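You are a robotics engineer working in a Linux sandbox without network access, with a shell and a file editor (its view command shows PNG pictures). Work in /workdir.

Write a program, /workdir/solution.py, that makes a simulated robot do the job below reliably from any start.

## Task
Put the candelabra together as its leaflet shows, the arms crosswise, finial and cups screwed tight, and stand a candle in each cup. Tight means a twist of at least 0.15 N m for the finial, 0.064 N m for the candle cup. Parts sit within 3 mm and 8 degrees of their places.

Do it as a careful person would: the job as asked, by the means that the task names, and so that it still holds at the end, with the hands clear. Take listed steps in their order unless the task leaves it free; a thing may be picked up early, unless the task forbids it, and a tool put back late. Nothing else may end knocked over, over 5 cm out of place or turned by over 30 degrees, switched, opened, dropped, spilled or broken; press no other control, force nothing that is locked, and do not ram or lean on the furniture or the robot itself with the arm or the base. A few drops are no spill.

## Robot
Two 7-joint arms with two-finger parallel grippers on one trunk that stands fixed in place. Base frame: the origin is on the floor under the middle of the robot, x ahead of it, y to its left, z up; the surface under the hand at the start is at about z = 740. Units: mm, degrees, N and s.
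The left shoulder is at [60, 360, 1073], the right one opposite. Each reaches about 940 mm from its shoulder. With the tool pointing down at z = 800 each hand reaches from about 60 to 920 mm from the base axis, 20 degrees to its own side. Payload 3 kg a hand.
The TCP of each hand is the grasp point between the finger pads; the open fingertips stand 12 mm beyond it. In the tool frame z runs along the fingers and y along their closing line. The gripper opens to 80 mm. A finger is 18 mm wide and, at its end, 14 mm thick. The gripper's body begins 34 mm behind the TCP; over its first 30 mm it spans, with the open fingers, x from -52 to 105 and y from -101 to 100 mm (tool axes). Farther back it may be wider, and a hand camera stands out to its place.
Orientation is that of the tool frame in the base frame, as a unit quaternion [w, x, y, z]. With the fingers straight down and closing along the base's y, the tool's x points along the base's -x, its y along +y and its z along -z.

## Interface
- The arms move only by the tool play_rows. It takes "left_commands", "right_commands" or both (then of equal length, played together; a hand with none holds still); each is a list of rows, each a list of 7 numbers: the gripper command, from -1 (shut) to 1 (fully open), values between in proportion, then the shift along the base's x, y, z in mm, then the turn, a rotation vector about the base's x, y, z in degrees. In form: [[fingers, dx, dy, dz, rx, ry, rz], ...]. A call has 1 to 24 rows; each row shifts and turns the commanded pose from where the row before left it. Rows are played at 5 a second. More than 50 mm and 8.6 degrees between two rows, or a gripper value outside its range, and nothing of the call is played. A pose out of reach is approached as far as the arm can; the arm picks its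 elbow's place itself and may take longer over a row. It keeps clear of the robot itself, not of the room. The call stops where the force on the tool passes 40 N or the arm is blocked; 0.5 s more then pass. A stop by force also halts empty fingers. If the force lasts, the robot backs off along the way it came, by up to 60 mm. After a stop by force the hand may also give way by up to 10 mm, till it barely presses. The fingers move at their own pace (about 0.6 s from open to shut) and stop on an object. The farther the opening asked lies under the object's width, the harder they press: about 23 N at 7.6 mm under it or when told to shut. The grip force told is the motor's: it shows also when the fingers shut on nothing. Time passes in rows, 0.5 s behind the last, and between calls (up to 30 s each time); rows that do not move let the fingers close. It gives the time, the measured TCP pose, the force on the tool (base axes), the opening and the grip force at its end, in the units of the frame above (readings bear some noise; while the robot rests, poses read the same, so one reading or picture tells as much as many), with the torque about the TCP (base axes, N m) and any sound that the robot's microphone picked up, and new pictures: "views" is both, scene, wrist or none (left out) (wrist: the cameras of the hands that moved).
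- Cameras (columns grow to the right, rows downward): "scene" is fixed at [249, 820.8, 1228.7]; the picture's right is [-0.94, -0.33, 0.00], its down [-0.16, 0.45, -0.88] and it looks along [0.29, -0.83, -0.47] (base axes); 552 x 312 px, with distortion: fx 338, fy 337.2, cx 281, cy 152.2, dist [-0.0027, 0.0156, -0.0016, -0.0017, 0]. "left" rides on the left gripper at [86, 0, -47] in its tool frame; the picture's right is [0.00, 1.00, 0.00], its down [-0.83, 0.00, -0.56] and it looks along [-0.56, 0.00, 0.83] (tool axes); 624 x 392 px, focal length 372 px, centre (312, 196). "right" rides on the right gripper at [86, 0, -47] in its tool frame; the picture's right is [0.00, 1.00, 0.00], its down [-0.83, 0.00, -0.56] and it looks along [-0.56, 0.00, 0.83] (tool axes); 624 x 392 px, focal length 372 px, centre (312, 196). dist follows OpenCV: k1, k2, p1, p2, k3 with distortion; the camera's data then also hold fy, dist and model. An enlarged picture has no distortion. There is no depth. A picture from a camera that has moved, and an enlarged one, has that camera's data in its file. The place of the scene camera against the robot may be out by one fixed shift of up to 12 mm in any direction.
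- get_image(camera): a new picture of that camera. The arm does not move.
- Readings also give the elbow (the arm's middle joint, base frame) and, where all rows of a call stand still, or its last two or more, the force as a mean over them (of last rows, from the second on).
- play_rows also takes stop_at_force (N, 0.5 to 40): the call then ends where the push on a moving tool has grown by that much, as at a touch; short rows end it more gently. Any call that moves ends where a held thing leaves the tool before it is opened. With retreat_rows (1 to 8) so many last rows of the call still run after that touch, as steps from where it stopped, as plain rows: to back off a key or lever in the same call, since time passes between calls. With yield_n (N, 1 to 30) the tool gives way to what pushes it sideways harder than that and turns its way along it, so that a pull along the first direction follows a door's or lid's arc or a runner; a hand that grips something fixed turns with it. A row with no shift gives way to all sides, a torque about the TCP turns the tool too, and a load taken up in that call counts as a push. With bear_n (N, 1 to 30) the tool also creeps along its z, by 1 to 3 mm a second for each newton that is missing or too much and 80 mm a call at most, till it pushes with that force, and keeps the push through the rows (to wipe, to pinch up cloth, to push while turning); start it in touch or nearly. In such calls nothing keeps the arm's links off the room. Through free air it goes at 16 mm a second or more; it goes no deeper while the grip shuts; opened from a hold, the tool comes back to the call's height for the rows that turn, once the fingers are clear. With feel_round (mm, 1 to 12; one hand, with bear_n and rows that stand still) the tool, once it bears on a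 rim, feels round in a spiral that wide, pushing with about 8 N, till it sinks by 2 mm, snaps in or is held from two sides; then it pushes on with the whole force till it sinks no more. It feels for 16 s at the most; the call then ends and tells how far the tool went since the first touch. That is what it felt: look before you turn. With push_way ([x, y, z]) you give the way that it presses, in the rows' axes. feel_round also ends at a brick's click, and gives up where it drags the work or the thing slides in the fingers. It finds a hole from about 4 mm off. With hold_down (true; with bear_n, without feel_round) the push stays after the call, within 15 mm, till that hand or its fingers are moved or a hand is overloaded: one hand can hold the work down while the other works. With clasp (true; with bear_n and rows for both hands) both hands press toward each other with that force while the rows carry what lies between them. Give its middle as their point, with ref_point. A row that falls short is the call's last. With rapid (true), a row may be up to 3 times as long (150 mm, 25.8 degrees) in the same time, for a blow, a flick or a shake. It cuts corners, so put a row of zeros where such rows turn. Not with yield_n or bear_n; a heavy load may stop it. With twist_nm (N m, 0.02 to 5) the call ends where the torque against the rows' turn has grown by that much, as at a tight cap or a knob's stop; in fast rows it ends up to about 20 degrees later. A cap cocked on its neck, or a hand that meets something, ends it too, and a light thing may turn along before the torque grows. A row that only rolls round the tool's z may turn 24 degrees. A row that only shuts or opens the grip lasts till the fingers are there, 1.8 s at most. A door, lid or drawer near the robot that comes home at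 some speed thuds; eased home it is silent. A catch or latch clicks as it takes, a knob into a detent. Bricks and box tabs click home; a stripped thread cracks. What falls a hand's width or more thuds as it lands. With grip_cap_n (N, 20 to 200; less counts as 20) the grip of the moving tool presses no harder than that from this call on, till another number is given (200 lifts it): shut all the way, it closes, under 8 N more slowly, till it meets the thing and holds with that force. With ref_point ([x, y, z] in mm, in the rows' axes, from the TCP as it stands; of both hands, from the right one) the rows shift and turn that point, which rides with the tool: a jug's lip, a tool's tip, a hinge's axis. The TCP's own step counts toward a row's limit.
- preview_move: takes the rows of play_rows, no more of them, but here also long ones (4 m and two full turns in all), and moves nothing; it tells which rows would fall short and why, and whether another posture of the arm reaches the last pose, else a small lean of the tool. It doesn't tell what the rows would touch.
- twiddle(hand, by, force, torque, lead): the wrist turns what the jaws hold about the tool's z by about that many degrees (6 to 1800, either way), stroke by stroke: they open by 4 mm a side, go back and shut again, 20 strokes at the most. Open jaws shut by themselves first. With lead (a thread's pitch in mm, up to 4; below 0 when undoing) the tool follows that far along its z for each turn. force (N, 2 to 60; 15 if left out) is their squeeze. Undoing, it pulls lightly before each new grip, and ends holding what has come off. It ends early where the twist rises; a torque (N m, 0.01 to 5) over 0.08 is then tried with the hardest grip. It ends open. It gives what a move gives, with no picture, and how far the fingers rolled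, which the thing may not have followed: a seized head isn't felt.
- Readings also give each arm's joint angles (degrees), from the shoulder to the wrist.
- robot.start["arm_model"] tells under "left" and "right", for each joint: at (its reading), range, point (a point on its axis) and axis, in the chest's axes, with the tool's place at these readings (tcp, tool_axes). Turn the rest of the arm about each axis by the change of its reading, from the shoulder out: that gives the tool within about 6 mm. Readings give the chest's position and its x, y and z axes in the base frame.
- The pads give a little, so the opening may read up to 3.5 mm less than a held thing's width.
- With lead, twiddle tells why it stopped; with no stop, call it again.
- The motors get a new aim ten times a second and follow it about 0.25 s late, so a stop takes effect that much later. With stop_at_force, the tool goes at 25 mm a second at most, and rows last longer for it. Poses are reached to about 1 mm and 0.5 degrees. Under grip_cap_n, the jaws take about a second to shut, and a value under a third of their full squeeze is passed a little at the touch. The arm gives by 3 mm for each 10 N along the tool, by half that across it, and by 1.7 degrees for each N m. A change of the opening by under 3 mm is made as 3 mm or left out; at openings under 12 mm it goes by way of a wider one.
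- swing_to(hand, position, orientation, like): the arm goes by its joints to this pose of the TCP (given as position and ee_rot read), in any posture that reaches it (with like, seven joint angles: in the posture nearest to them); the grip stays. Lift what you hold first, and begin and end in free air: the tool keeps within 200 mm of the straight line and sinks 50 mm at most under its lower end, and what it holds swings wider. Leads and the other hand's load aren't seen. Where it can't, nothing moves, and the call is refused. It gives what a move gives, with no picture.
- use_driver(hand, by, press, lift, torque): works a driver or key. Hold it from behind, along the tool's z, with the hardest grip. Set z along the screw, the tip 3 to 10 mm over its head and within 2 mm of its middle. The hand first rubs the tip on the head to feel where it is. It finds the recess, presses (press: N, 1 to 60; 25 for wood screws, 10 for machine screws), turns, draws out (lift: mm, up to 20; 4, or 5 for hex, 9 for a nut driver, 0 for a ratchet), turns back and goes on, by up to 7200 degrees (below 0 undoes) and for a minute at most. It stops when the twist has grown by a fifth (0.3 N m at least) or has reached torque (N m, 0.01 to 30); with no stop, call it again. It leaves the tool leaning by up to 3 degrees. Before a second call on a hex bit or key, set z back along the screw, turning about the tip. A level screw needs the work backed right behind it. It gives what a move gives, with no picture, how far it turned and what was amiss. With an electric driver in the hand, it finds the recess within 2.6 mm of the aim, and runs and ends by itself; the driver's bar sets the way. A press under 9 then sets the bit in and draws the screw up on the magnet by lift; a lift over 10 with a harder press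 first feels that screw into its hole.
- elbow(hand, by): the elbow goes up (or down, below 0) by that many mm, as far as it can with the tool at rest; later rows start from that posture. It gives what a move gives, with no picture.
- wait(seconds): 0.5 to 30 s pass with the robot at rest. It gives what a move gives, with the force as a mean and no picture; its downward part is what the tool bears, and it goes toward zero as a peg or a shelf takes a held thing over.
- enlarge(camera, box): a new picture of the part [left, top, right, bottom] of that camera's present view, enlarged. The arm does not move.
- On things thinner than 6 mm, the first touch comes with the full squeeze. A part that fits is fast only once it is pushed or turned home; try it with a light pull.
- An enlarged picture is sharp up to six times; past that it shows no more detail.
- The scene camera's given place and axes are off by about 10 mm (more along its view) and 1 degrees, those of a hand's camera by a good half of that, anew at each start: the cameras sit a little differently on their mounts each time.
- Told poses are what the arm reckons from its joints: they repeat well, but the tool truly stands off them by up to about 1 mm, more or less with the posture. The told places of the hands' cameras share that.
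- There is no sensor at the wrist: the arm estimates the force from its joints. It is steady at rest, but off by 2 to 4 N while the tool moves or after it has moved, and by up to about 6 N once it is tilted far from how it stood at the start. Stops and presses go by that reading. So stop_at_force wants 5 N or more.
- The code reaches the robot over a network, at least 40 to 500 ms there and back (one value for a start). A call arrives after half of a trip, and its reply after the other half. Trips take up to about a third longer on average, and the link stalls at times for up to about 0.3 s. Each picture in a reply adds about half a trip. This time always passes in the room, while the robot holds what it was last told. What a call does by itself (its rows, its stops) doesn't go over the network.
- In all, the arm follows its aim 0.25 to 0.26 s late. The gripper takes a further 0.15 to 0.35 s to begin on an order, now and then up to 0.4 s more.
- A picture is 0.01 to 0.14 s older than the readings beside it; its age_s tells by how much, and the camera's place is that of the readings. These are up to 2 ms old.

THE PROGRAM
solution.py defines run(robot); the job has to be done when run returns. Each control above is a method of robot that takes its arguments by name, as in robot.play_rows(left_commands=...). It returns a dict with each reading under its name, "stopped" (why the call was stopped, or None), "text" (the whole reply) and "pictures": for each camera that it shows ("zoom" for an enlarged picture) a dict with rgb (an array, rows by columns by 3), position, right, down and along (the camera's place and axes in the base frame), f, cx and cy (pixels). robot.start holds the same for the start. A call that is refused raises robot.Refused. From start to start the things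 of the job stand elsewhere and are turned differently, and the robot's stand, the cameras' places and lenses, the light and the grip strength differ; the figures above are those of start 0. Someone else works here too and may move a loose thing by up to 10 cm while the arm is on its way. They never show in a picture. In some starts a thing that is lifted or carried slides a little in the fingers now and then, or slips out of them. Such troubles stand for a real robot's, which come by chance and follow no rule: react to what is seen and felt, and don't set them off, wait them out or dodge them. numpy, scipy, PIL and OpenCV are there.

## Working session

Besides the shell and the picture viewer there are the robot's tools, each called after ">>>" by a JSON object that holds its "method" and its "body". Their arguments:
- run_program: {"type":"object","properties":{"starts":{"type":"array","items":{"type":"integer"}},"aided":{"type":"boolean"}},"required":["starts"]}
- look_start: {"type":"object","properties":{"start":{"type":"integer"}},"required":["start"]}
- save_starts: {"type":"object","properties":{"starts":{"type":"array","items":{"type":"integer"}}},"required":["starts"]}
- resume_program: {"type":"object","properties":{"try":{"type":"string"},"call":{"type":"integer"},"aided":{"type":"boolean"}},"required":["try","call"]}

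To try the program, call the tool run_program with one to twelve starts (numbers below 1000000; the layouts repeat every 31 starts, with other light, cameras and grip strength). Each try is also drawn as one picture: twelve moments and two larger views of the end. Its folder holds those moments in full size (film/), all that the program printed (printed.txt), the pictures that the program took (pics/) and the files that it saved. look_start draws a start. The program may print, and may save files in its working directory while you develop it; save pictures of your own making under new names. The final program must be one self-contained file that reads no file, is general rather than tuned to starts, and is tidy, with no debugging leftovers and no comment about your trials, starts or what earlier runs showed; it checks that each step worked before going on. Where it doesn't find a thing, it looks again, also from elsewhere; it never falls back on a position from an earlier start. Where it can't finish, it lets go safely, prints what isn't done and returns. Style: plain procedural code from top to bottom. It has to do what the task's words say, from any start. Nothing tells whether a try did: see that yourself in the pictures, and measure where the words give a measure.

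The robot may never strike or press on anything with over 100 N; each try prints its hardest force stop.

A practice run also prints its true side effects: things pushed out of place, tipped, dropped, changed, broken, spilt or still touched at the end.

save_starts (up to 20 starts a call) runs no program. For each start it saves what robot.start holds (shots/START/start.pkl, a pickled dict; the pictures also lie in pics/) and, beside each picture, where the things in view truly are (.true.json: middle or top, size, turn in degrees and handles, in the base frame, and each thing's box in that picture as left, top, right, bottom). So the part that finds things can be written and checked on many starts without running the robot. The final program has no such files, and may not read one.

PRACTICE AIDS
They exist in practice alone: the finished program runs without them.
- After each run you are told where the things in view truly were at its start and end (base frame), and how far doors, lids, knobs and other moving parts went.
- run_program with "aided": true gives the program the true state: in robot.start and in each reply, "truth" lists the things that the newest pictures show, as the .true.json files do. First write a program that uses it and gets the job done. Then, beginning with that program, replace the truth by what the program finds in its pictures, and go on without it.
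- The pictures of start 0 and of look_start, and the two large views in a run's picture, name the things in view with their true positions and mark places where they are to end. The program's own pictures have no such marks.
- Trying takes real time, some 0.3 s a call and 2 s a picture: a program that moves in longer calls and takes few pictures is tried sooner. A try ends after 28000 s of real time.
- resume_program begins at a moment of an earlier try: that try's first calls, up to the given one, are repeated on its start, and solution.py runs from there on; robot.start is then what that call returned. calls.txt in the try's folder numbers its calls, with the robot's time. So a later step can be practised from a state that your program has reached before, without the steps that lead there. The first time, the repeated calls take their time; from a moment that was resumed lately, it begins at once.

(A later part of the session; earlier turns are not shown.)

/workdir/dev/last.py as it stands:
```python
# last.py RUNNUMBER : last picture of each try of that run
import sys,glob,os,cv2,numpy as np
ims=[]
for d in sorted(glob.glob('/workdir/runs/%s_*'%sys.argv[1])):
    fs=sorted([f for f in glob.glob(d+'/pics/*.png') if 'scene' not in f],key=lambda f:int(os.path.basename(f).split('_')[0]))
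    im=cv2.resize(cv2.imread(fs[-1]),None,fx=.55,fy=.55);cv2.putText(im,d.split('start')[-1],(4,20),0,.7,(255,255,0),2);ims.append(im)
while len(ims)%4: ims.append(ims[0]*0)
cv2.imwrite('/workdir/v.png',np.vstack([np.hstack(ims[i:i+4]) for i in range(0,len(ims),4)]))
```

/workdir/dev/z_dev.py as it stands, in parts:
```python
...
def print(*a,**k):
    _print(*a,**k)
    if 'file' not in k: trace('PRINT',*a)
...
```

>>> {"method": "run_program", "body": {"starts": [194,195,196,197,198,199,239]}}

```text
start 194: the program ran to its end; ended at 1725 s after 823 calls; force stops 0; side effects: none; picture: runs/063_start194/film.png
truly, at the start (base frame, mm): candelabra foot middle [679.0, -106.0, 813.0], turned 8.0 degrees; bell cover middle [504.0, 173.0, 758.0], turned -52.0 degrees; long arm middle [602.0, 379.0, 752.0], turned -124.0 degrees; black bead middle [348.0, 226.0, 758.0], turned 164.0 degrees; short arm middle [692.0, 164.0, 751.0], turned 46.0 degrees; collar middle [521.0, 47.0, 746.0], turned 86.0 degrees; votive candle middle [536.0, -241.0, 763.0], turned -29.0 degrees; votive candle middle [611.0, -226.0, 763.0], turned 56.0 degrees; votive candle middle [713.0, -547.0, 763.0], turned -1.0 degrees; votive candle middle [648.0, -297.0, 763.0], turned -95.0 degrees; finial middle [689.0, 14.0, 753.0], turned 50.0 degrees; candle cup middle [375.0, -170.0, 759.0], turned -119.0 degrees; candle cup middle [543.0, -56.0, 759.0], turned 168.0 degrees; candle cup middle [740.0, -393.0, 759.0], turned -52.0 degrees; candle cup middle [739.0, -278.0, 759.0], turned 39.0 degrees
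truly, at the end (base frame, mm): candelabra foot middle [579.0, -90.0, 812.0], turned -3.0 degrees; bell cover middle [578.0, -90.0, 778.0], turned -54.0 degrees; long arm middle [579.0, -89.0, 808.0], turned 177.0 degrees; black bead middle [579.0, -89.0, 828.0], turned 159.0 degrees; short arm middle [579.0, -90.0, 857.0], turned 86.0 degrees; collar middle [579.0, -89.0, 866.0], turned 79.0 degrees; votive candle middle [679.0, -95.0, 850.0], turned 78.0 degrees; votive candle middle [583.0, -25.0, 899.0], turned -8.0 degrees; votive candle middle [575.0, -155.0, 899.0], turned 146.0 degrees; votive candle middle [478.0, -84.0, 850.0], turned 81.0 degrees; finial middle [579.0, -90.0, 896.0], turned 17.0 degrees; candle cup middle [479.0, -84.0, 830.0], turned 45.0 degrees; candle cup middle [678.0, -95.0, 830.0], turned 73.0 degrees; candle cup middle [575.0, -154.0, 879.0], turned -63.0 degrees; candle cup middle [583.0, -26.0, 879.0], turned -105.0 degrees
setback: the long arm slipped out of the fingers
the candelabra is complete

start 195: the program ran to its end; ended at 2117 s after 910 calls; force stops 0; side effects: none; picture: runs/063_start195/film.png
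truly, at the start (base frame, mm): candelabra foot middle [576.0, -145.0, 813.0], turned -18.0 degrees; bell cover middle [631.0, 309.0, 758.0], turned 102.0 degrees; long arm middle [390.0, 228.0, 752.0], turned -97.0 degrees; black bead middle [824.0, 239.0, 758.0], turned 70.0 degrees; short arm middle [688.0, 54.0, 751.0], turned 86.0 degrees; collar middle [783.0, 112.0, 746.0], turned 117.0 degrees; votive candle middle [787.0, -215.0, 763.0], turned 58.0 degrees; votive candle middle [623.0, -264.0, 763.0], turned -80.0 degrees; votive candle middle [590.0, -335.0, 763.0], turned 31.0 degrees; votive candle middle [758.0, -42.0, 763.0], turned 130.0 degrees; finial middle [657.0, 196.0, 753.0], turned -29.0 degrees; candle cup middle [378.0, -233.0, 759.0], turned -178.0 degrees; candle cup middle [841.0, -427.0, 759.0], turned 103.0 degrees; candle cup middle [539.0, 14.0, 759.0], turned -21.0 degrees; candle cup middle [746.0, -537.0, 759.0], turned 15.0 degrees
truly, at the end (base frame, mm): candelabra foot middle [549.0, -122.0, 812.0], turned -2.0 degrees; bell cover middle [549.0, -123.0, 778.0], turned 105.0 degrees; long arm middle [549.0, -122.0, 808.0], turned 178.0 degrees; black bead middle [548.0, -122.0, 828.0], turned 69.0 degrees; short arm middle [549.0, -122.0, 857.0], turned 88.0 degrees; collar middle [548.0, -123.0, 866.0], turned 130.0 degrees; votive candle middle [547.0, -187.0, 899.0], turned 176.0 degrees; votive candle middle [649.0, -125.0, 850.0], turned -22.0 degrees; votive candle middle [448.0, -119.0, 850.0], turned -151.0 degrees; votive candle middle [552.0, -57.0, 899.0], turned 68.0 degrees; finial middle [549.0, -122.0, 896.0], turned -70.0 degrees; candle cup middle [552.0, -58.0, 879.0], turned 106.0 degrees; candle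 cup middle [449.0, -119.0, 830.0], turned 7.0 degrees; candle cup middle [649.0, -125.0, 830.0], turned -109.0 degrees; candle cup middle [547.0, -186.0, 879.0], turned -164.0 degrees
setback: the finial has moved
the candelabra is complete

start 196: the program ran to its end; ended at 1771 s after 831 calls; force stops 0; side effects: none; picture: runs/063_start196/film.png
truly, at the start (base frame, mm): candelabra foot middle [613.0, -17.0, 813.0], turned -114.0 degrees; bell cover middle [466.0, 106.0, 758.0], turned 11.0 degrees; long arm middle [781.0, 164.0, 752.0], turned 71.0 degrees; black bead middle [827.0, 338.0, 758.0], turned -27.0 degrees; short arm middle [643.0, 253.0, 751.0], turned -88.0 degrees; collar middle [555.0, 216.0, 746.0], turned -103.0 degrees; votive candle middle [509.0, -405.0, 763.0], turned 125.0 degrees; votive candle middle [778.0, -330.0, 763.0], turned -2.0 degrees; votive candle middle [695.0, -463.0, 763.0], turned 86.0 degrees; votive candle middle [468.0, -107.0, 763.0], turned -177.0 degrees; finial middle [722.0, 422.0, 753.0], turned -26.0 degrees; candle cup middle [623.0, -261.0, 759.0], turned -91.0 degrees; candle cup middle [862.0, -353.0, 759.0], turned 13.0 degrees; candle cup middle [514.0, -309.0, 759.0], turned 28.0 degrees; candle cup middle [705.0, -221.0, 759.0], turned -108.0 degrees; candelabra leaflet middle [954.0, -40.0, 873.0], turned -90.0 degrees
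truly, at the end (base frame, mm): candelabra foot middle [612.0, -18.0, 812.0], turned -116.0 degrees; bell cover middle [613.0, -17.0, 778.0], turned 12.0 degrees; long arm middle [613.0, -17.0, 808.0], turned -26.0 degrees; black bead middle [612.0, -17.0, 828.0], turned -33.0 degrees; short arm middle [613.0, -18.0, 857.0], turned -115.0 degrees; collar middle [613.0, -17.0, 866.0], turned -106.0 degrees; votive candle middle [522.0, 27.0, 850.0], turned -179.0 degrees; votive candle middle [704.0, -61.0, 850.0], turned -63.0 degrees; finial middle [612.0, -18.0, 896.0], turned -86.0 degrees; candle cup middle [523.0, 27.0, 830.0], turned 78.0 degrees; candle cup middle [585.0, -76.0, 879.0], turned -131.0 degrees; candle cup middle [640.0, 40.0, 879.0], turned -102.0 degrees; candle cup middle [703.0, -61.0, 830.0], turned -39.0 degrees
setback: the cup slipped out of the fingers
setback: the cup is not where it was seen
the candelabra is complete

start 197: the program ran to its end; ended at 1946 s after 805 calls; force stops 0; side effects: none; picture: runs/063_start197/film.png
truly, at the start (base frame, mm): candelabra foot middle [646.0, -25.0, 813.0], turned -178.0 degrees; bell cover middle [564.0, -222.0, 758.0], turned 109.0 degrees; long arm middle [839.0, 264.0, 752.0], turned 1.0 degrees; black bead middle [754.0, 30.0, 758.0], turned -154.0 degrees; short arm middle [540.0, 139.0, 751.0], turned -162.0 degrees; collar middle [699.0, 159.0, 746.0], turned 33.0 degrees; votive candle middle [858.0, -328.0, 763.0], turned -177.0 degrees; votive candle middle [373.0, -419.0, 763.0], turned 33.0 degrees; votive candle middle [621.0, -372.0, 763.0], turned -114.0 degrees; votive candle middle [656.0, -441.0, 763.0], turned -15.0 degrees; finial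 middle [515.0, -72.0, 753.0], turned 55.0 degrees; candle cup middle [652.0, -259.0, 759.0], turned 126.0 degrees; candle cup middle [743.0, -326.0, 759.0], turned 69.0 degrees; candle cup middle [449.0, -325.0, 759.0], turned 109.0 degrees; candle cup middle [614.0, -543.0, 759.0], turned 78.0 degrees
truly, at the end (base frame, mm): candelabra foot middle [609.0, 29.0, 812.0], turned 179.0 degrees; bell cover middle [608.0, 29.0, 778.0], turned 105.0 degrees; long arm middle [608.0, 30.0, 808.0], turned -1.0 degrees; black bead middle [609.0, 28.0, 828.0], turned -161.0 degrees; short arm middle [609.0, 29.0, 857.0], turned -91.0 degrees; collar middle [609.0, 28.0, 866.0], turned 34.0 degrees; votive candle middle [610.0, 94.0, 899.0], turned 63.0 degrees; votive candle middle [607.0, -36.0, 899.0], turned 142.0 degrees; votive candle middle [708.0, 27.0, 850.0], turned -35.0 degrees; votive candle middle [507.0, 32.0, 850.0], turned 174.0 degrees; finial middle [609.0, 29.0, 896.0], turned -27.0 degrees; candle cup middle [708.0, 27.0, 830.0], turned -133.0 degrees; candle cup middle [508.0, 32.0, 830.0], turned -109.0 degrees; candle cup middle [611.0, 93.0, 879.0], turned -24.0 degrees; candle cup middle [608.0, -35.0, 879.0], turned 28.0 degrees
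setback: the cup slipped out of the fingers
the candelabra is complete

start 198: the program ran to its end; ended at 1717 s after 821 calls; force stops 0; side effects: none; picture: runs/063_start198/film.png
truly, at the start (base frame, mm): candelabra foot middle [635.0, -69.0, 813.0], turned -77.0 degrees; bell cover middle [716.0, 142.0, 758.0], turned 63.0 degrees; long arm middle [443.0, 328.0, 752.0], turned 179.0 degrees; black bead middle [535.0, 95.0, 758.0], turned 134.0 degrees; short arm middle [758.0, -48.0, 751.0], turned 85.0 degrees; collar middle [738.0, 258.0, 746.0], turned 26.0 degrees; votive candle middle [699.0, -210.0, 763.0], turned 177.0 degrees; votive candle middle [445.0, -579.0, 763.0], turned 39.0 degrees; votive candle middle [408.0, -303.0, 763.0], turned -136.0 degrees; votive candle middle [815.0, -383.0, 763.0], turned -107.0 degrees; finial middle [478.0, 161.0, 753.0], turned 177.0 degrees; candle cup middle [530.0, -243.0, 759.0], turned 111.0 degrees; candle cup middle [723.0, -561.0, 759.0], turned 4.0 degrees; candle cup middle [488.0, -76.0, 759.0], turned 16.0 degrees; candle cup middle [677.0, -380.0, 759.0], turned -78.0 degrees; candelabra leaflet middle [904.0, -90.0, 873.0], turned -90.0 degrees
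truly, at the end (base frame, mm): candelabra foot middle [542.0, -62.0, 812.0], turned -100.0 degrees; bell cover middle [543.0, -63.0, 778.0], turned 54.0 degrees; long arm middle [542.0, -63.0, 808.0], turned 169.0 degrees; black bead middle [543.0, -62.0, 828.0], turned 117.0 degrees; short arm middle [543.0, -63.0, 857.0], turned 79.0 degrees; collar middle [543.0, -62.0, 866.0], turned 11.0 degrees; votive candle middle [641.0, -80.0, 850.0], turned -105.0 degrees; votive candle middle [530.0, -127.0, 899.0], turned 70.0 degrees; votive candle middle [443.0, -44.0, 850.0], turned 44.0 degrees; votive candle middle [554.0, 1.0, 899.0], turned 172.0 degrees; finial middle [542.0, -62.0, 896.0], turned 18.0 degrees; candle cup middle [444.0, -44.0, 830.0], turned -98.0 degrees; candle cup middle [530.0, -126.0, 879.0], turned 176.0 degrees; candle cup middle [641.0, -81.0, 830.0], turned 90.0 degrees; candle cup middle [555.0, 0.0, 879.0], turned -157.0 degrees
the candelabra is complete

start 199: the program ran to its end; ended at 2113 s after 983 calls; force stops 0; side effects: none; picture: runs/063_start199/film.png
truly, at the start (base frame, mm): candelabra foot middle [694.0, 23.0, 813.0], turned -166.0 degrees; bell cover middle [578.0, 286.0, 758.0], turned -20.0 degrees; long arm middle [729.0, 428.0, 752.0], turned -23.0 degrees; black bead middle [822.0, 117.0, 758.0], turned -136.0 degrees; short arm middle [873.0, 280.0, 751.0], turned -157.0 degrees; collar middle [647.0, 188.0, 746.0], turned 55.0 degrees; votive candle middle [777.0, -173.0, 763.0], turned -79.0 degrees; votive candle middle [839.0, -259.0, 763.0], turned -179.0 degrees; votive candle middle [733.0, -342.0, 763.0], turned 72.0 degrees; votive candle middle [672.0, -438.0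, 763.0], turned 6.0 degrees; finial middle [656.0, 270.0, 753.0], turned -128.0 degrees; candle cup middle [881.0, -129.0, 759.0], turned -119.0 degrees; candle cup middle [525.0, -231.0, 759.0], turned -120.0 degrees; candle cup middle [721.0, -98.0, 759.0], turned 180.0 degrees; candle cup middle [760.0, -234.0, 759.0], turned 5.0 degrees
truly, at the end (base frame, mm): candelabra foot middle [609.0, 31.0, 812.0], turned 179.0 degrees; bell cover middle [609.0, 31.0, 778.0], turned -30.0 degrees; long arm middle [609.0, 31.0, 808.0], turned 2.0 degrees; black bead middle [609.0, 32.0, 828.0], turned -23.0 degrees; short arm middle [609.0, 31.0, 857.0], turned -88.0 degrees; collar middle [609.0, 30.0, 866.0], turned 60.0 degrees; votive candle middle [710.0, 34.0, 850.0], turned 3.0 degrees; votive candle middle [508.0, 27.0, 850.0], turned 3.0 degrees; votive candle middle [607.0, 96.0, 899.0], turned 16.0 degrees; votive candle middle [611.0, -34.0, 899.0], turned 158.0 degrees; finial middle [609.0, 31.0, 896.0], turned 39.0 degrees; candle cup middle [611.0, -33.0, 879.0], turned 141.0 degrees; candle cup middle [509.0, 27.0, 830.0], turned 53.0 degrees; candle cup middle [709.0, 34.0, 830.0], turned -91.0 degrees; candle cup middle [607.0, 95.0, 879.0], turned -89.0 degrees
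setback: the bell cover is not where it was seen
setback: the bell cover slipped out of the fingers
setback: the bead slipped out of the fingers
setback: the bead slipped out of the fingers
setback: the cup slipped out of the fingers
the candelabra is complete

start 239: the program ran to its end; ended at 2383 s after 937 calls; force stops 0; side effects: none; picture: runs/063_start239/film.png
truly, at the start (base frame, mm): candelabra foot middle [555.0, -230.0, 813.0], turned 101.0 degrees; bell cover middle [585.0, 31.0, 758.0], turned -88.0 degrees; long arm middle [751.0, 156.0, 752.0], turned 92.0 degrees; black bead middle [919.0, 233.0, 758.0], turned 71.0 degrees; short arm middle [585.0, 201.0, 751.0], turned 90.0 degrees; collar middle [822.0, 383.0, 746.0], turned -67.0 degrees; votive candle middle [693.0, -303.0, 763.0], turned 36.0 degrees; votive candle middle [452.0, -390.0, 763.0], turned -150.0 degrees; votive candle middle [643.0, -120.0, 763.0], turned -4.0 degrees; votive candle middle [617.0, -374.0, 763.0], turned 79.0 degrees; finial middle [652.0, 199.0, 753.0], turned 54.0 degrees; candle cup middle [797.0, -165.0, 759.0], turned -118.0 degrees; candle cup middle [428.0, -221.0, 759.0], turned -69.0 degrees; candle cup middle [504.0, -78.0, 759.0], turned -14.0 degrees; candle cup middle [758.0, -72.0, 759.0], turned -144.0 degrees; candelabra leaflet middle [954.0, -40.0, 873.0], turned -90.0 degrees
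truly, at the end (base frame, mm): candelabra foot middle [490.0, -31.0, 812.0], turned 87.0 degrees; bell cover middle [490.0, -31.0, 778.0], turned -95.0 degrees; long arm middle [490.0, -30.0, 808.0], turned 174.0 degrees; black bead middle [490.0, -31.0, 828.0], turned 176.0 degrees; short arm middle [490.0, -31.0, 857.0], turned 84.0 degrees; collar middle [490.0, -30.0, 866.0], turned -67.0 degrees; votive candle middle [389.0, -19.0, 850.0], turned -141.0 degrees; votive candle middle [497.0, 34.0, 899.0], turned 175.0 degrees; votive candle middle [589.0, -41.0, 850.0], turned 119.0 degrees; votive candle middle [483.0, -95.0, 899.0], turned -147.0 degrees; finial middle [490.0, -31.0, 896.0], turned 23.0 degrees; candle cup middle [483.0, -94.0, 879.0], turned -173.0 degrees; candle cup middle [589.0, -41.0, 830.0], turned 9.0 degrees; candle cup middle [390.0, -20.0, 830.0], turned 168.0 degrees; candle cup middle [497.0, 33.0, 879.0], turned 166.0 degrees
setback: the bead slipped out of the fingers
setback: the bead has moved
setback: the hand met something on its way to the bead
setback: the candle is not where it was seen
the candelabra is complete
```

```bash
cd /workdir && python3 dev/last.py 063 && cp v.png v_last.png && python3 - <<'E'
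import glob,os,cv2,numpy as np,re
d='runs/063_start196'
fs=sorted([f for f in glob.glob(d+'/pics/*.png') if 'scene' not in f],key=lambda f:int(os.path.basename(f).split('_')[0]))
ims=[]
for f in fs[-16:]:
    im=cv2.resize(cv2.imread(f),(343,216));cv2.putText(im,os.path.basename(f)[:-4],(4,20),0,.6,(255,255,0),2);ims.append(im)
cv2.imwrite('v.png',np.vstack([np.hstack(ims[i:i+4]) for i in range(0,16,4)]))
for d in sorted(glob.glob('runs/063_*')):
    names=[l.split()[3] for l in open(d+'/calls.txt') if len(l.split())>3]
    s=''.join('T' if n=='twiddle' else '.' if n=='play_rows' else 'o' for n in names)
    print(d,[len(m) for m in re.findall(r'T(\.{4,})',s)])
E
grep -n "twiddle\|TIGHT\|twist" solution.py | head -40
```

```text
runs/063_start194 [13, 7, 7, 8, 8]
runs/063_start195 [25, 11, 8, 8, 11, 11]
runs/063_start196 [13, 7, 7, 8, 9]
runs/063_start197 [14, 7, 9, 9, 8]
runs/063_start198 [14, 8, 8, 8, 8]
runs/063_start199 [14, 7, 8, 8, 11]
runs/063_start239 [11, 11, 8, 9, 7]
1772:# For each threaded part: how high it rests on its stud before it is turned, the twist (N m) that
1773:# ends the turning, the twist that is then felt with shut fingers, and the push down meanwhile.
1894:    """Grips a part hard and turns it on by small steps. Tells whether it has resisted with enough twist."""
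1895:    _, _, twist, push = THREAD[kind]
1905:        if reading(hand, "ft_torque")[2] - idle > twist:
1914:    rest, twist = THREAD[kind][:2]
1923:        reply = note(state["robot"].twiddle(hand=hand, by=float(highest - lowest), lead=PITCH, torque=twist))
1928:            if "twist" not in reply["stopped"] and "too hard" not in reply["stopped"]:
```

View /workdir/v.png

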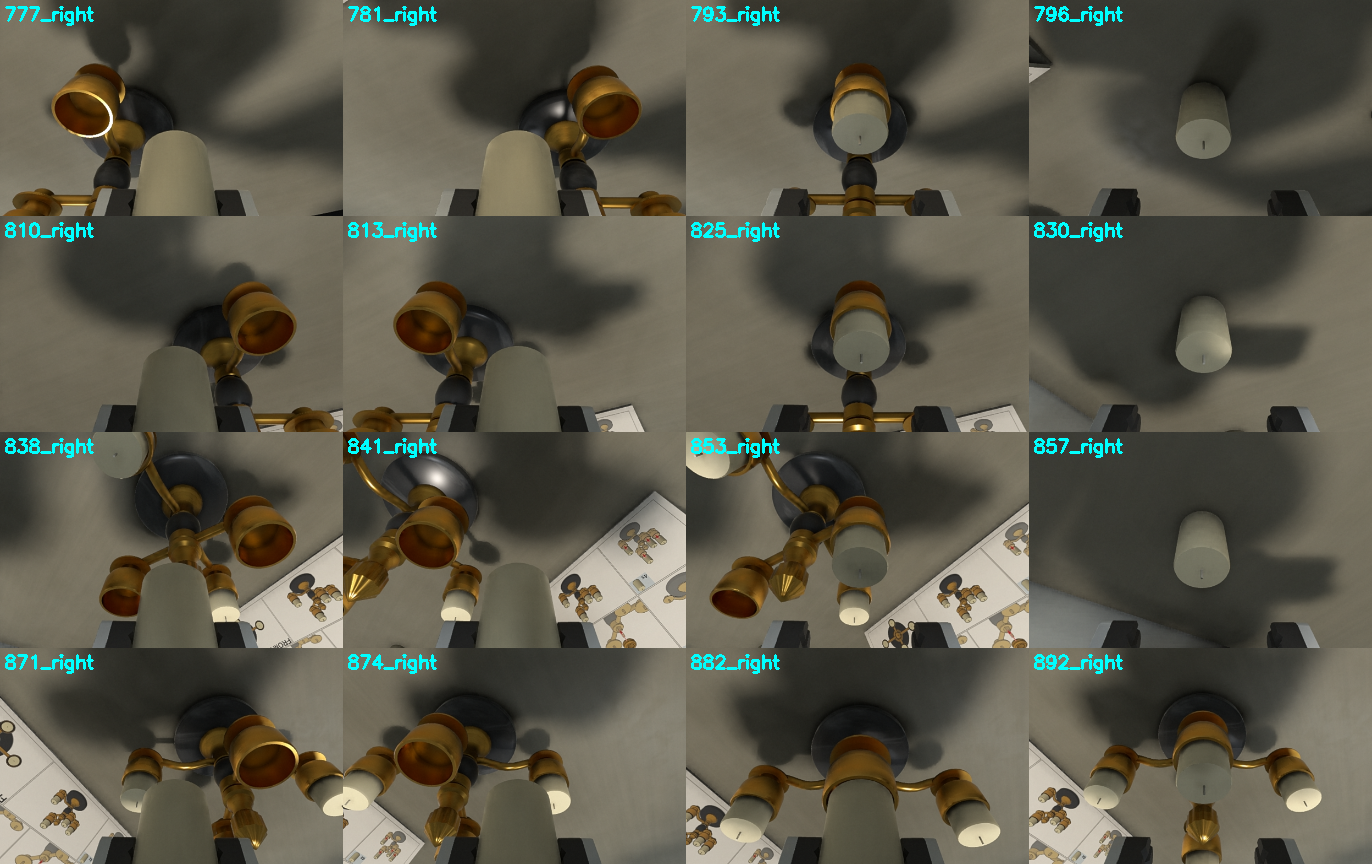

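View /workdir/runs/063_start196/film.png

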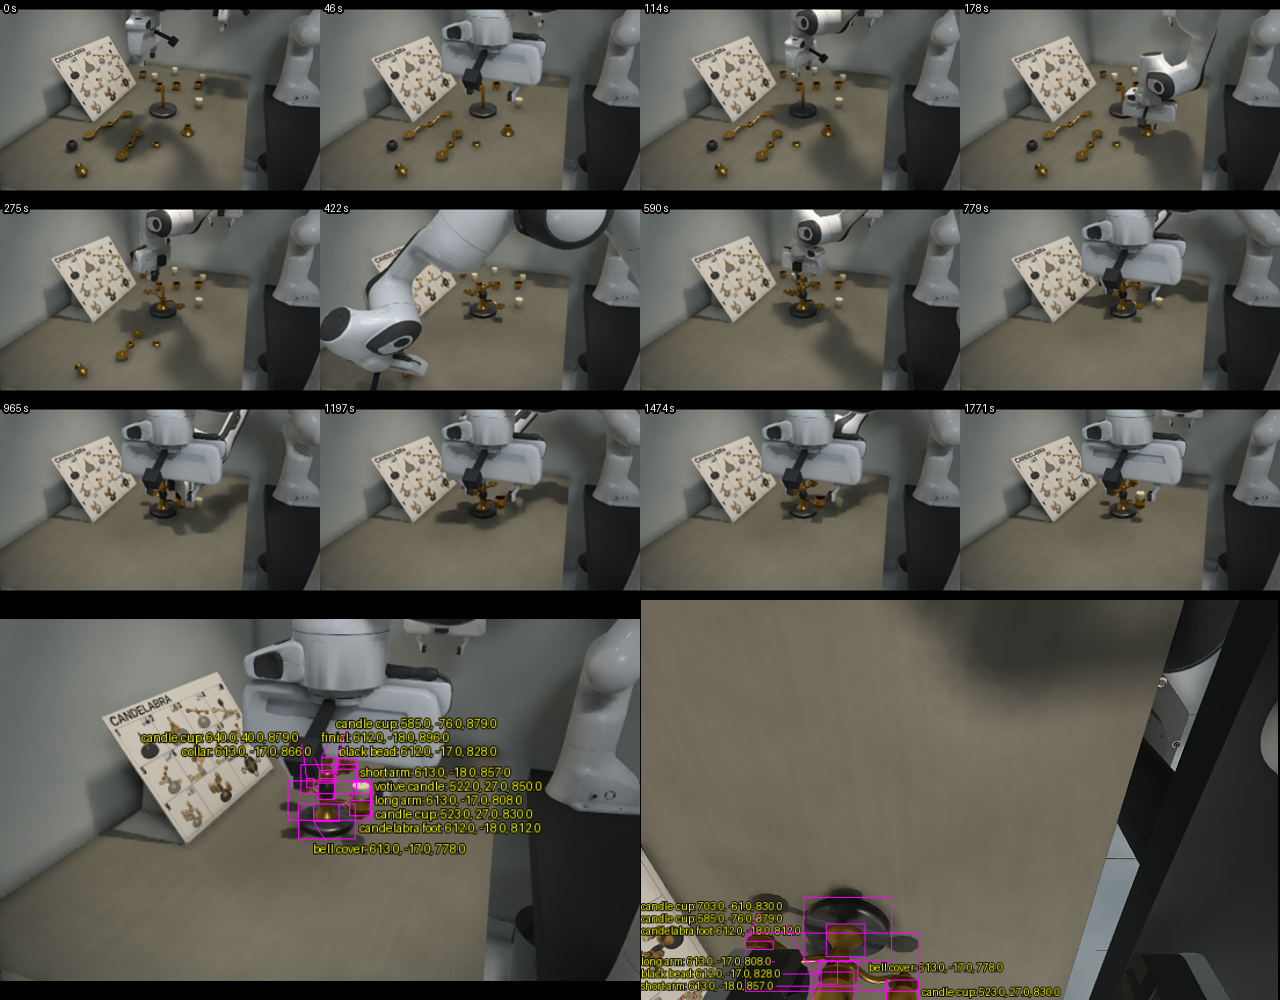

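View /workdir/v_last.png

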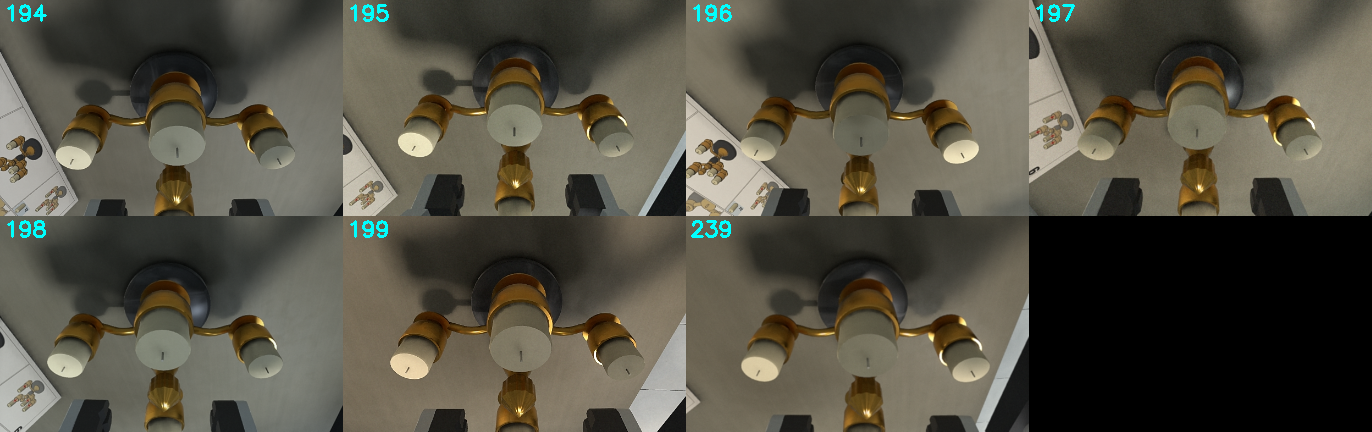

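```bash
cd /workdir && sed -n 1770,1782p solution.py && sed -n 1890,1965p solution.py && grep -n -A30 twiddle runs/063_start195/calls.txt | head -90; cat runs/06[123]_*/printed.txt | grep setback | sort | uniq -c; grep -l -E "slipped|left the tool" runs/06[123]_*/printed.txt | wc -l
```

```text
# ---------------------------------------------------------------- putting parts on

# For each threaded part: how high it rests on its stud before it is turned, the twist (N m) that
# ends the turning, the twist that is then felt with shut fingers, and the push down meanwhile.
THREAD = {"finial": (6.0, 0.2, 0.27, 2.5), "cup": (3.0, 0.14, 0.2, 0.0)}
PITCH = 1.0


def probes(kind):
    """Where to feel for the way in, as (x, y, turn) from the aim, the likeliest first. An arm's hole is square."""
    spots = [(1.3 * (i + j / 2), 1.126 * j) for i in range(-2, 3) for j in range(-2, 3) if abs(i + j) < 3]
    turned = [(x, y, spin) for x, y in spots for spin in (-3, 3, -6, 6) if kind in SPAN and np.hypot(x, y) < 2]
    return sorted([(x, y, 0) for x, y in spots] + turned,
    raise Setback(f"the {kind} does not go on")


def feel_tight(hand, kind, yaw):
    """Grips a part hard and turns it on by small steps. Tells whether it has resisted with enough twist."""
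    _, _, twist, push = THREAD[kind]
    point = state["aim"][hand][:3, 3]
    glide(hand, make_pose(point, tool_axes(yaw + 4)))
    glide(hand, make_pose(point, tool_axes(yaw)))
    set_fingers(hand, 0)
    point = point - UP * push
    play(hand, [make_pose(point, tool_axes(yaw))] * 2)
    idle = reading(hand, "ft_torque")[2]
    for angle in np.cumsum(np.linspace(1.0, 3.0, 18 if kind == "finial" else 8)):
        play(hand, [make_pose(point, tool_axes(yaw - angle))] * 2)
        if reading(hand, "ft_torque")[2] - idle > twist:
            return True
    set_fingers(hand, GRASP[kind][0] + 12)
    return False


def screw(hand, thing, axis):
    """Turns a part that sits on its stud till it is tight. axis is a point on the stud's axis."""
    kind = thing["kind"]
    rest, twist = THREAD[kind][:2]
    highest, lowest = turning_room(hand, kind, thing["pose"], (thing,))
    height, turned, stops = thing["pose"][2, 3] + GRASP[kind][1] + rest, thing.get("turned", 0.0), 0
    needed = 360 * rest / PITCH
    while not thing.get("tight"):
        if turned > 1.7 * needed or highest - lowest < 25:
            raise Setback(f"the {kind} does not get tight")
        state["opening"][hand] = GRASP[kind][0] + 12
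        glide(hand, make_pose([*axis[:2], height - min(turned, needed) / 360 * PITCH], tool_axes(highest)))
        reply = note(state["robot"].twiddle(hand=hand, by=float(highest - lowest), lead=PITCH, torque=twist))
        state["aim"][hand] = measured(hand)
        thing["turned"] = turned = turned + reply["fingers rolled"]
        stops = stops + 1 if reply["stopped"] else 0
        if reply["stopped"]:
            if "twist" not in reply["stopped"] and "too hard" not in reply["stopped"]:
                raise Setback(f"turning the {kind}: {reply['stopped']}")
            state["opening"][hand] = GRASP[kind][0] + 12
            thing["tight"] = feel_tight(hand, kind, min(highest - 5, (highest + lowest) / 2 + 10)) or stops == 3


def covered(view, thing):
    """Whether a thing that isn't brass hides the brass that it sits on."""
    points = apply(thing["pose"], ring(7.0, 5.0 if thing["kind"] == "bead" else 28.0))
    return np.mean(brassiness(sample(view["rgb"], project(view, camera_pose(view), points)[None])) > 0.2) < 0.3


def height_over_seat(view, thing):
    """How far above its seat a part sits, or None if the view doesn't show it there."""
    if thing["kind"] in MATERIAL:
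        return 0.0 if covered(view, thing) else None
    seat = thing["on"]["pose"] @ thing["place"]
    guesses = [shifted(seat, UP * rise) for rise in range(0, 70 if thing["on"]["kind"] == "post" else 1, 8)]
    pose = best_fit([view], thing, guesses, [0.2, 0.2, 5, 0, 0, 4 * (thing["kind"] in SPAN)], (8,))
    return None if pose is None else pose[2, 3] - seat[2, 3]


def inspect(hand, thing):
    """Looks at a part that was put on, from a second side if need be. Returns its height over its seat."""
    views = []
    for attempt in range(3):
        if attempt or np.linalg.norm(state["aim"][hand][:2, 3] - thing["pose"][:2, 3]) > 10:
            yaw = heading(thing["pose"][:3, 3] - SHOULDER[hand]) + WRIST_MIDDLE[hand] + 70 * (attempt - 1)
            travel(hand, lifted_clear(hand, make_pose(thing["pose"][:3, 3] + UP * 120, tool_axes(yaw)), 60), 60)
        views.append(look(hand))
        base, thing["on"] = thing["on"], None
        try:
            confirm_stack(views)
        finally:
            thing.update(on=base, pose=base["pose"] @ thing["place"])
        rise = height_over_seat(views[-1], thing)
        if rise is not None and rise < 2.5 + (thing["kind"] in THREAD and not thing.get("tight")) * 7:
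            break
443:443 789.3 s twiddle
444-444 795.1 s play_rows
445-445 799.7 s play_rows
446:446 810.4 s twiddle
447-447 816.2 s play_rows
448-448 820.8 s play_rows
449:449 831.3 s twiddle
450-450 837.0 s play_rows
451-451 841.7 s play_rows
452:452 852.6 s twiddle
453-453 858.3 s play_rows
454-454 863.1 s play_rows
455:455 873.7 s twiddle
456-456 879.4 s play_rows
457-457 884.2 s play_rows
458:458 894.8 s twiddle
459-459 900.5 s play_rows
460-460 905.2 s play_rows
461:461 915.7 s twiddle
462-462 921.4 s play_rows
463-463 926.2 s play_rows
464:464 939.6 s twiddle
465-465 944.2 s play_rows
466-466 945.6 s play_rows
467-467 947.2 s play_rows
468-468 948.6 s play_rows
469-469 950.1 s play_rows
470-470 951.4 s play_rows
471-471 952.7 s play_rows
472-472 954.1 s play_rows
473-473 955.5 s play_rows
474-474 956.7 s play_rows
475-475 958.0 s play_rows
476-476 959.3 s play_rows
477-477 960.8 s play_rows
478-478 962.0 s play_rows
479-479 963.3 s play_rows
480-480 964.6 s play_rows
481-481 965.9 s play_rows
482-482 967.2 s play_rows
483-483 968.6 s play_rows
484-484 969.9 s play_rows
485-485 971.2 s play_rows
486-486 972.5 s play_rows
487-487 974.4 s play_rows
488-488 980.1 s play_rows
489-489 981.4 s play_rows
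490:490 993.7 s twiddle
491-491 998.6 s play_rows
492-492 999.9 s play_rows
493-493 1001.2 s play_rows
494-494 1002.5 s play_rows
495-495 1003.8 s play_rows
496-496 1005.1 s play_rows
497-497 1006.5 s play_rows
498-498 1007.7 s play_rows
499-499 1009.0 s play_rows
500-500 1010.9 s play_rows
501-501 1012.8 s play_rows
502-502 1014.2 s wait
503-503 1014.6 s get_image
504-504 1017.0 s swing_to
505-505 1018.4 s swing_to
506-506 1020.9 s play_rows
507-507 1022.3 s wait
508-508 1022.6 s get_image
509-509 1024.3 s play_rows
510-510 1025.6 s play_rows
511-511 1026.9 s play_rows
512-512 1030.6 s play_rows
513-513 1032.6 s play_rows
514-514 1034.3 s play_rows
515-515 1037.3 s play_rows
516-516 1039.4 s play_rows
517-517 1040.9 s swing_to
518-518 1042.2 s wait
519-519 1042.6 s get_image
520-520 1044.5 s play_rows
--
529:529 1069.5 s twiddle
530-530 1073.9 s play_rows
531:531 1082.5 s twiddle
532-532 1087.0 s play_rows
533:533 1095.5 s twiddle
534-534 1099.8 s play_rows
535:535 1108.2 s twiddle
536-536 1112.8 s play_rows
537:537 1121.2 s twiddle
538-538 1125.9 s play_rows
539:539 1134.3 s twiddle
      1 setback: stopped (right hand): the held thing left the tool; the commanded pose is now the measured one
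      1 setback: the bead has moved
      4 setback: the bead slipped out of the fingers
      1 setback: the bell cover is not where it was seen
      1 setback: the bell cover slipped out of the fingers
      1 setback: the candle is not where it was seen
      1 setback: the collar slipped out of the fingers
      3 setback: the cup is not where it was seen
      5 setback: the cup slipped out of the fingers
      1 setback: the fingers missed the long arm
      1 setback: the finial has moved
      4 setback: the finial slipped out of the fingers
      1 setback: the hand met something on its way to the bead
      1 setback: the long arm is not where it was seen
      2 setback: the long arm slipped out of the fingers
      2 setback: the post is not where it was seen
      1 setback: the short arm is not in its place
      1 setback: the short arm slipped out of the fingers
      1 setback: turning the cup: the force on the tool passed its limit at 40 N (the readings are from after the stop); the commanded pose is now the measured one
14
```

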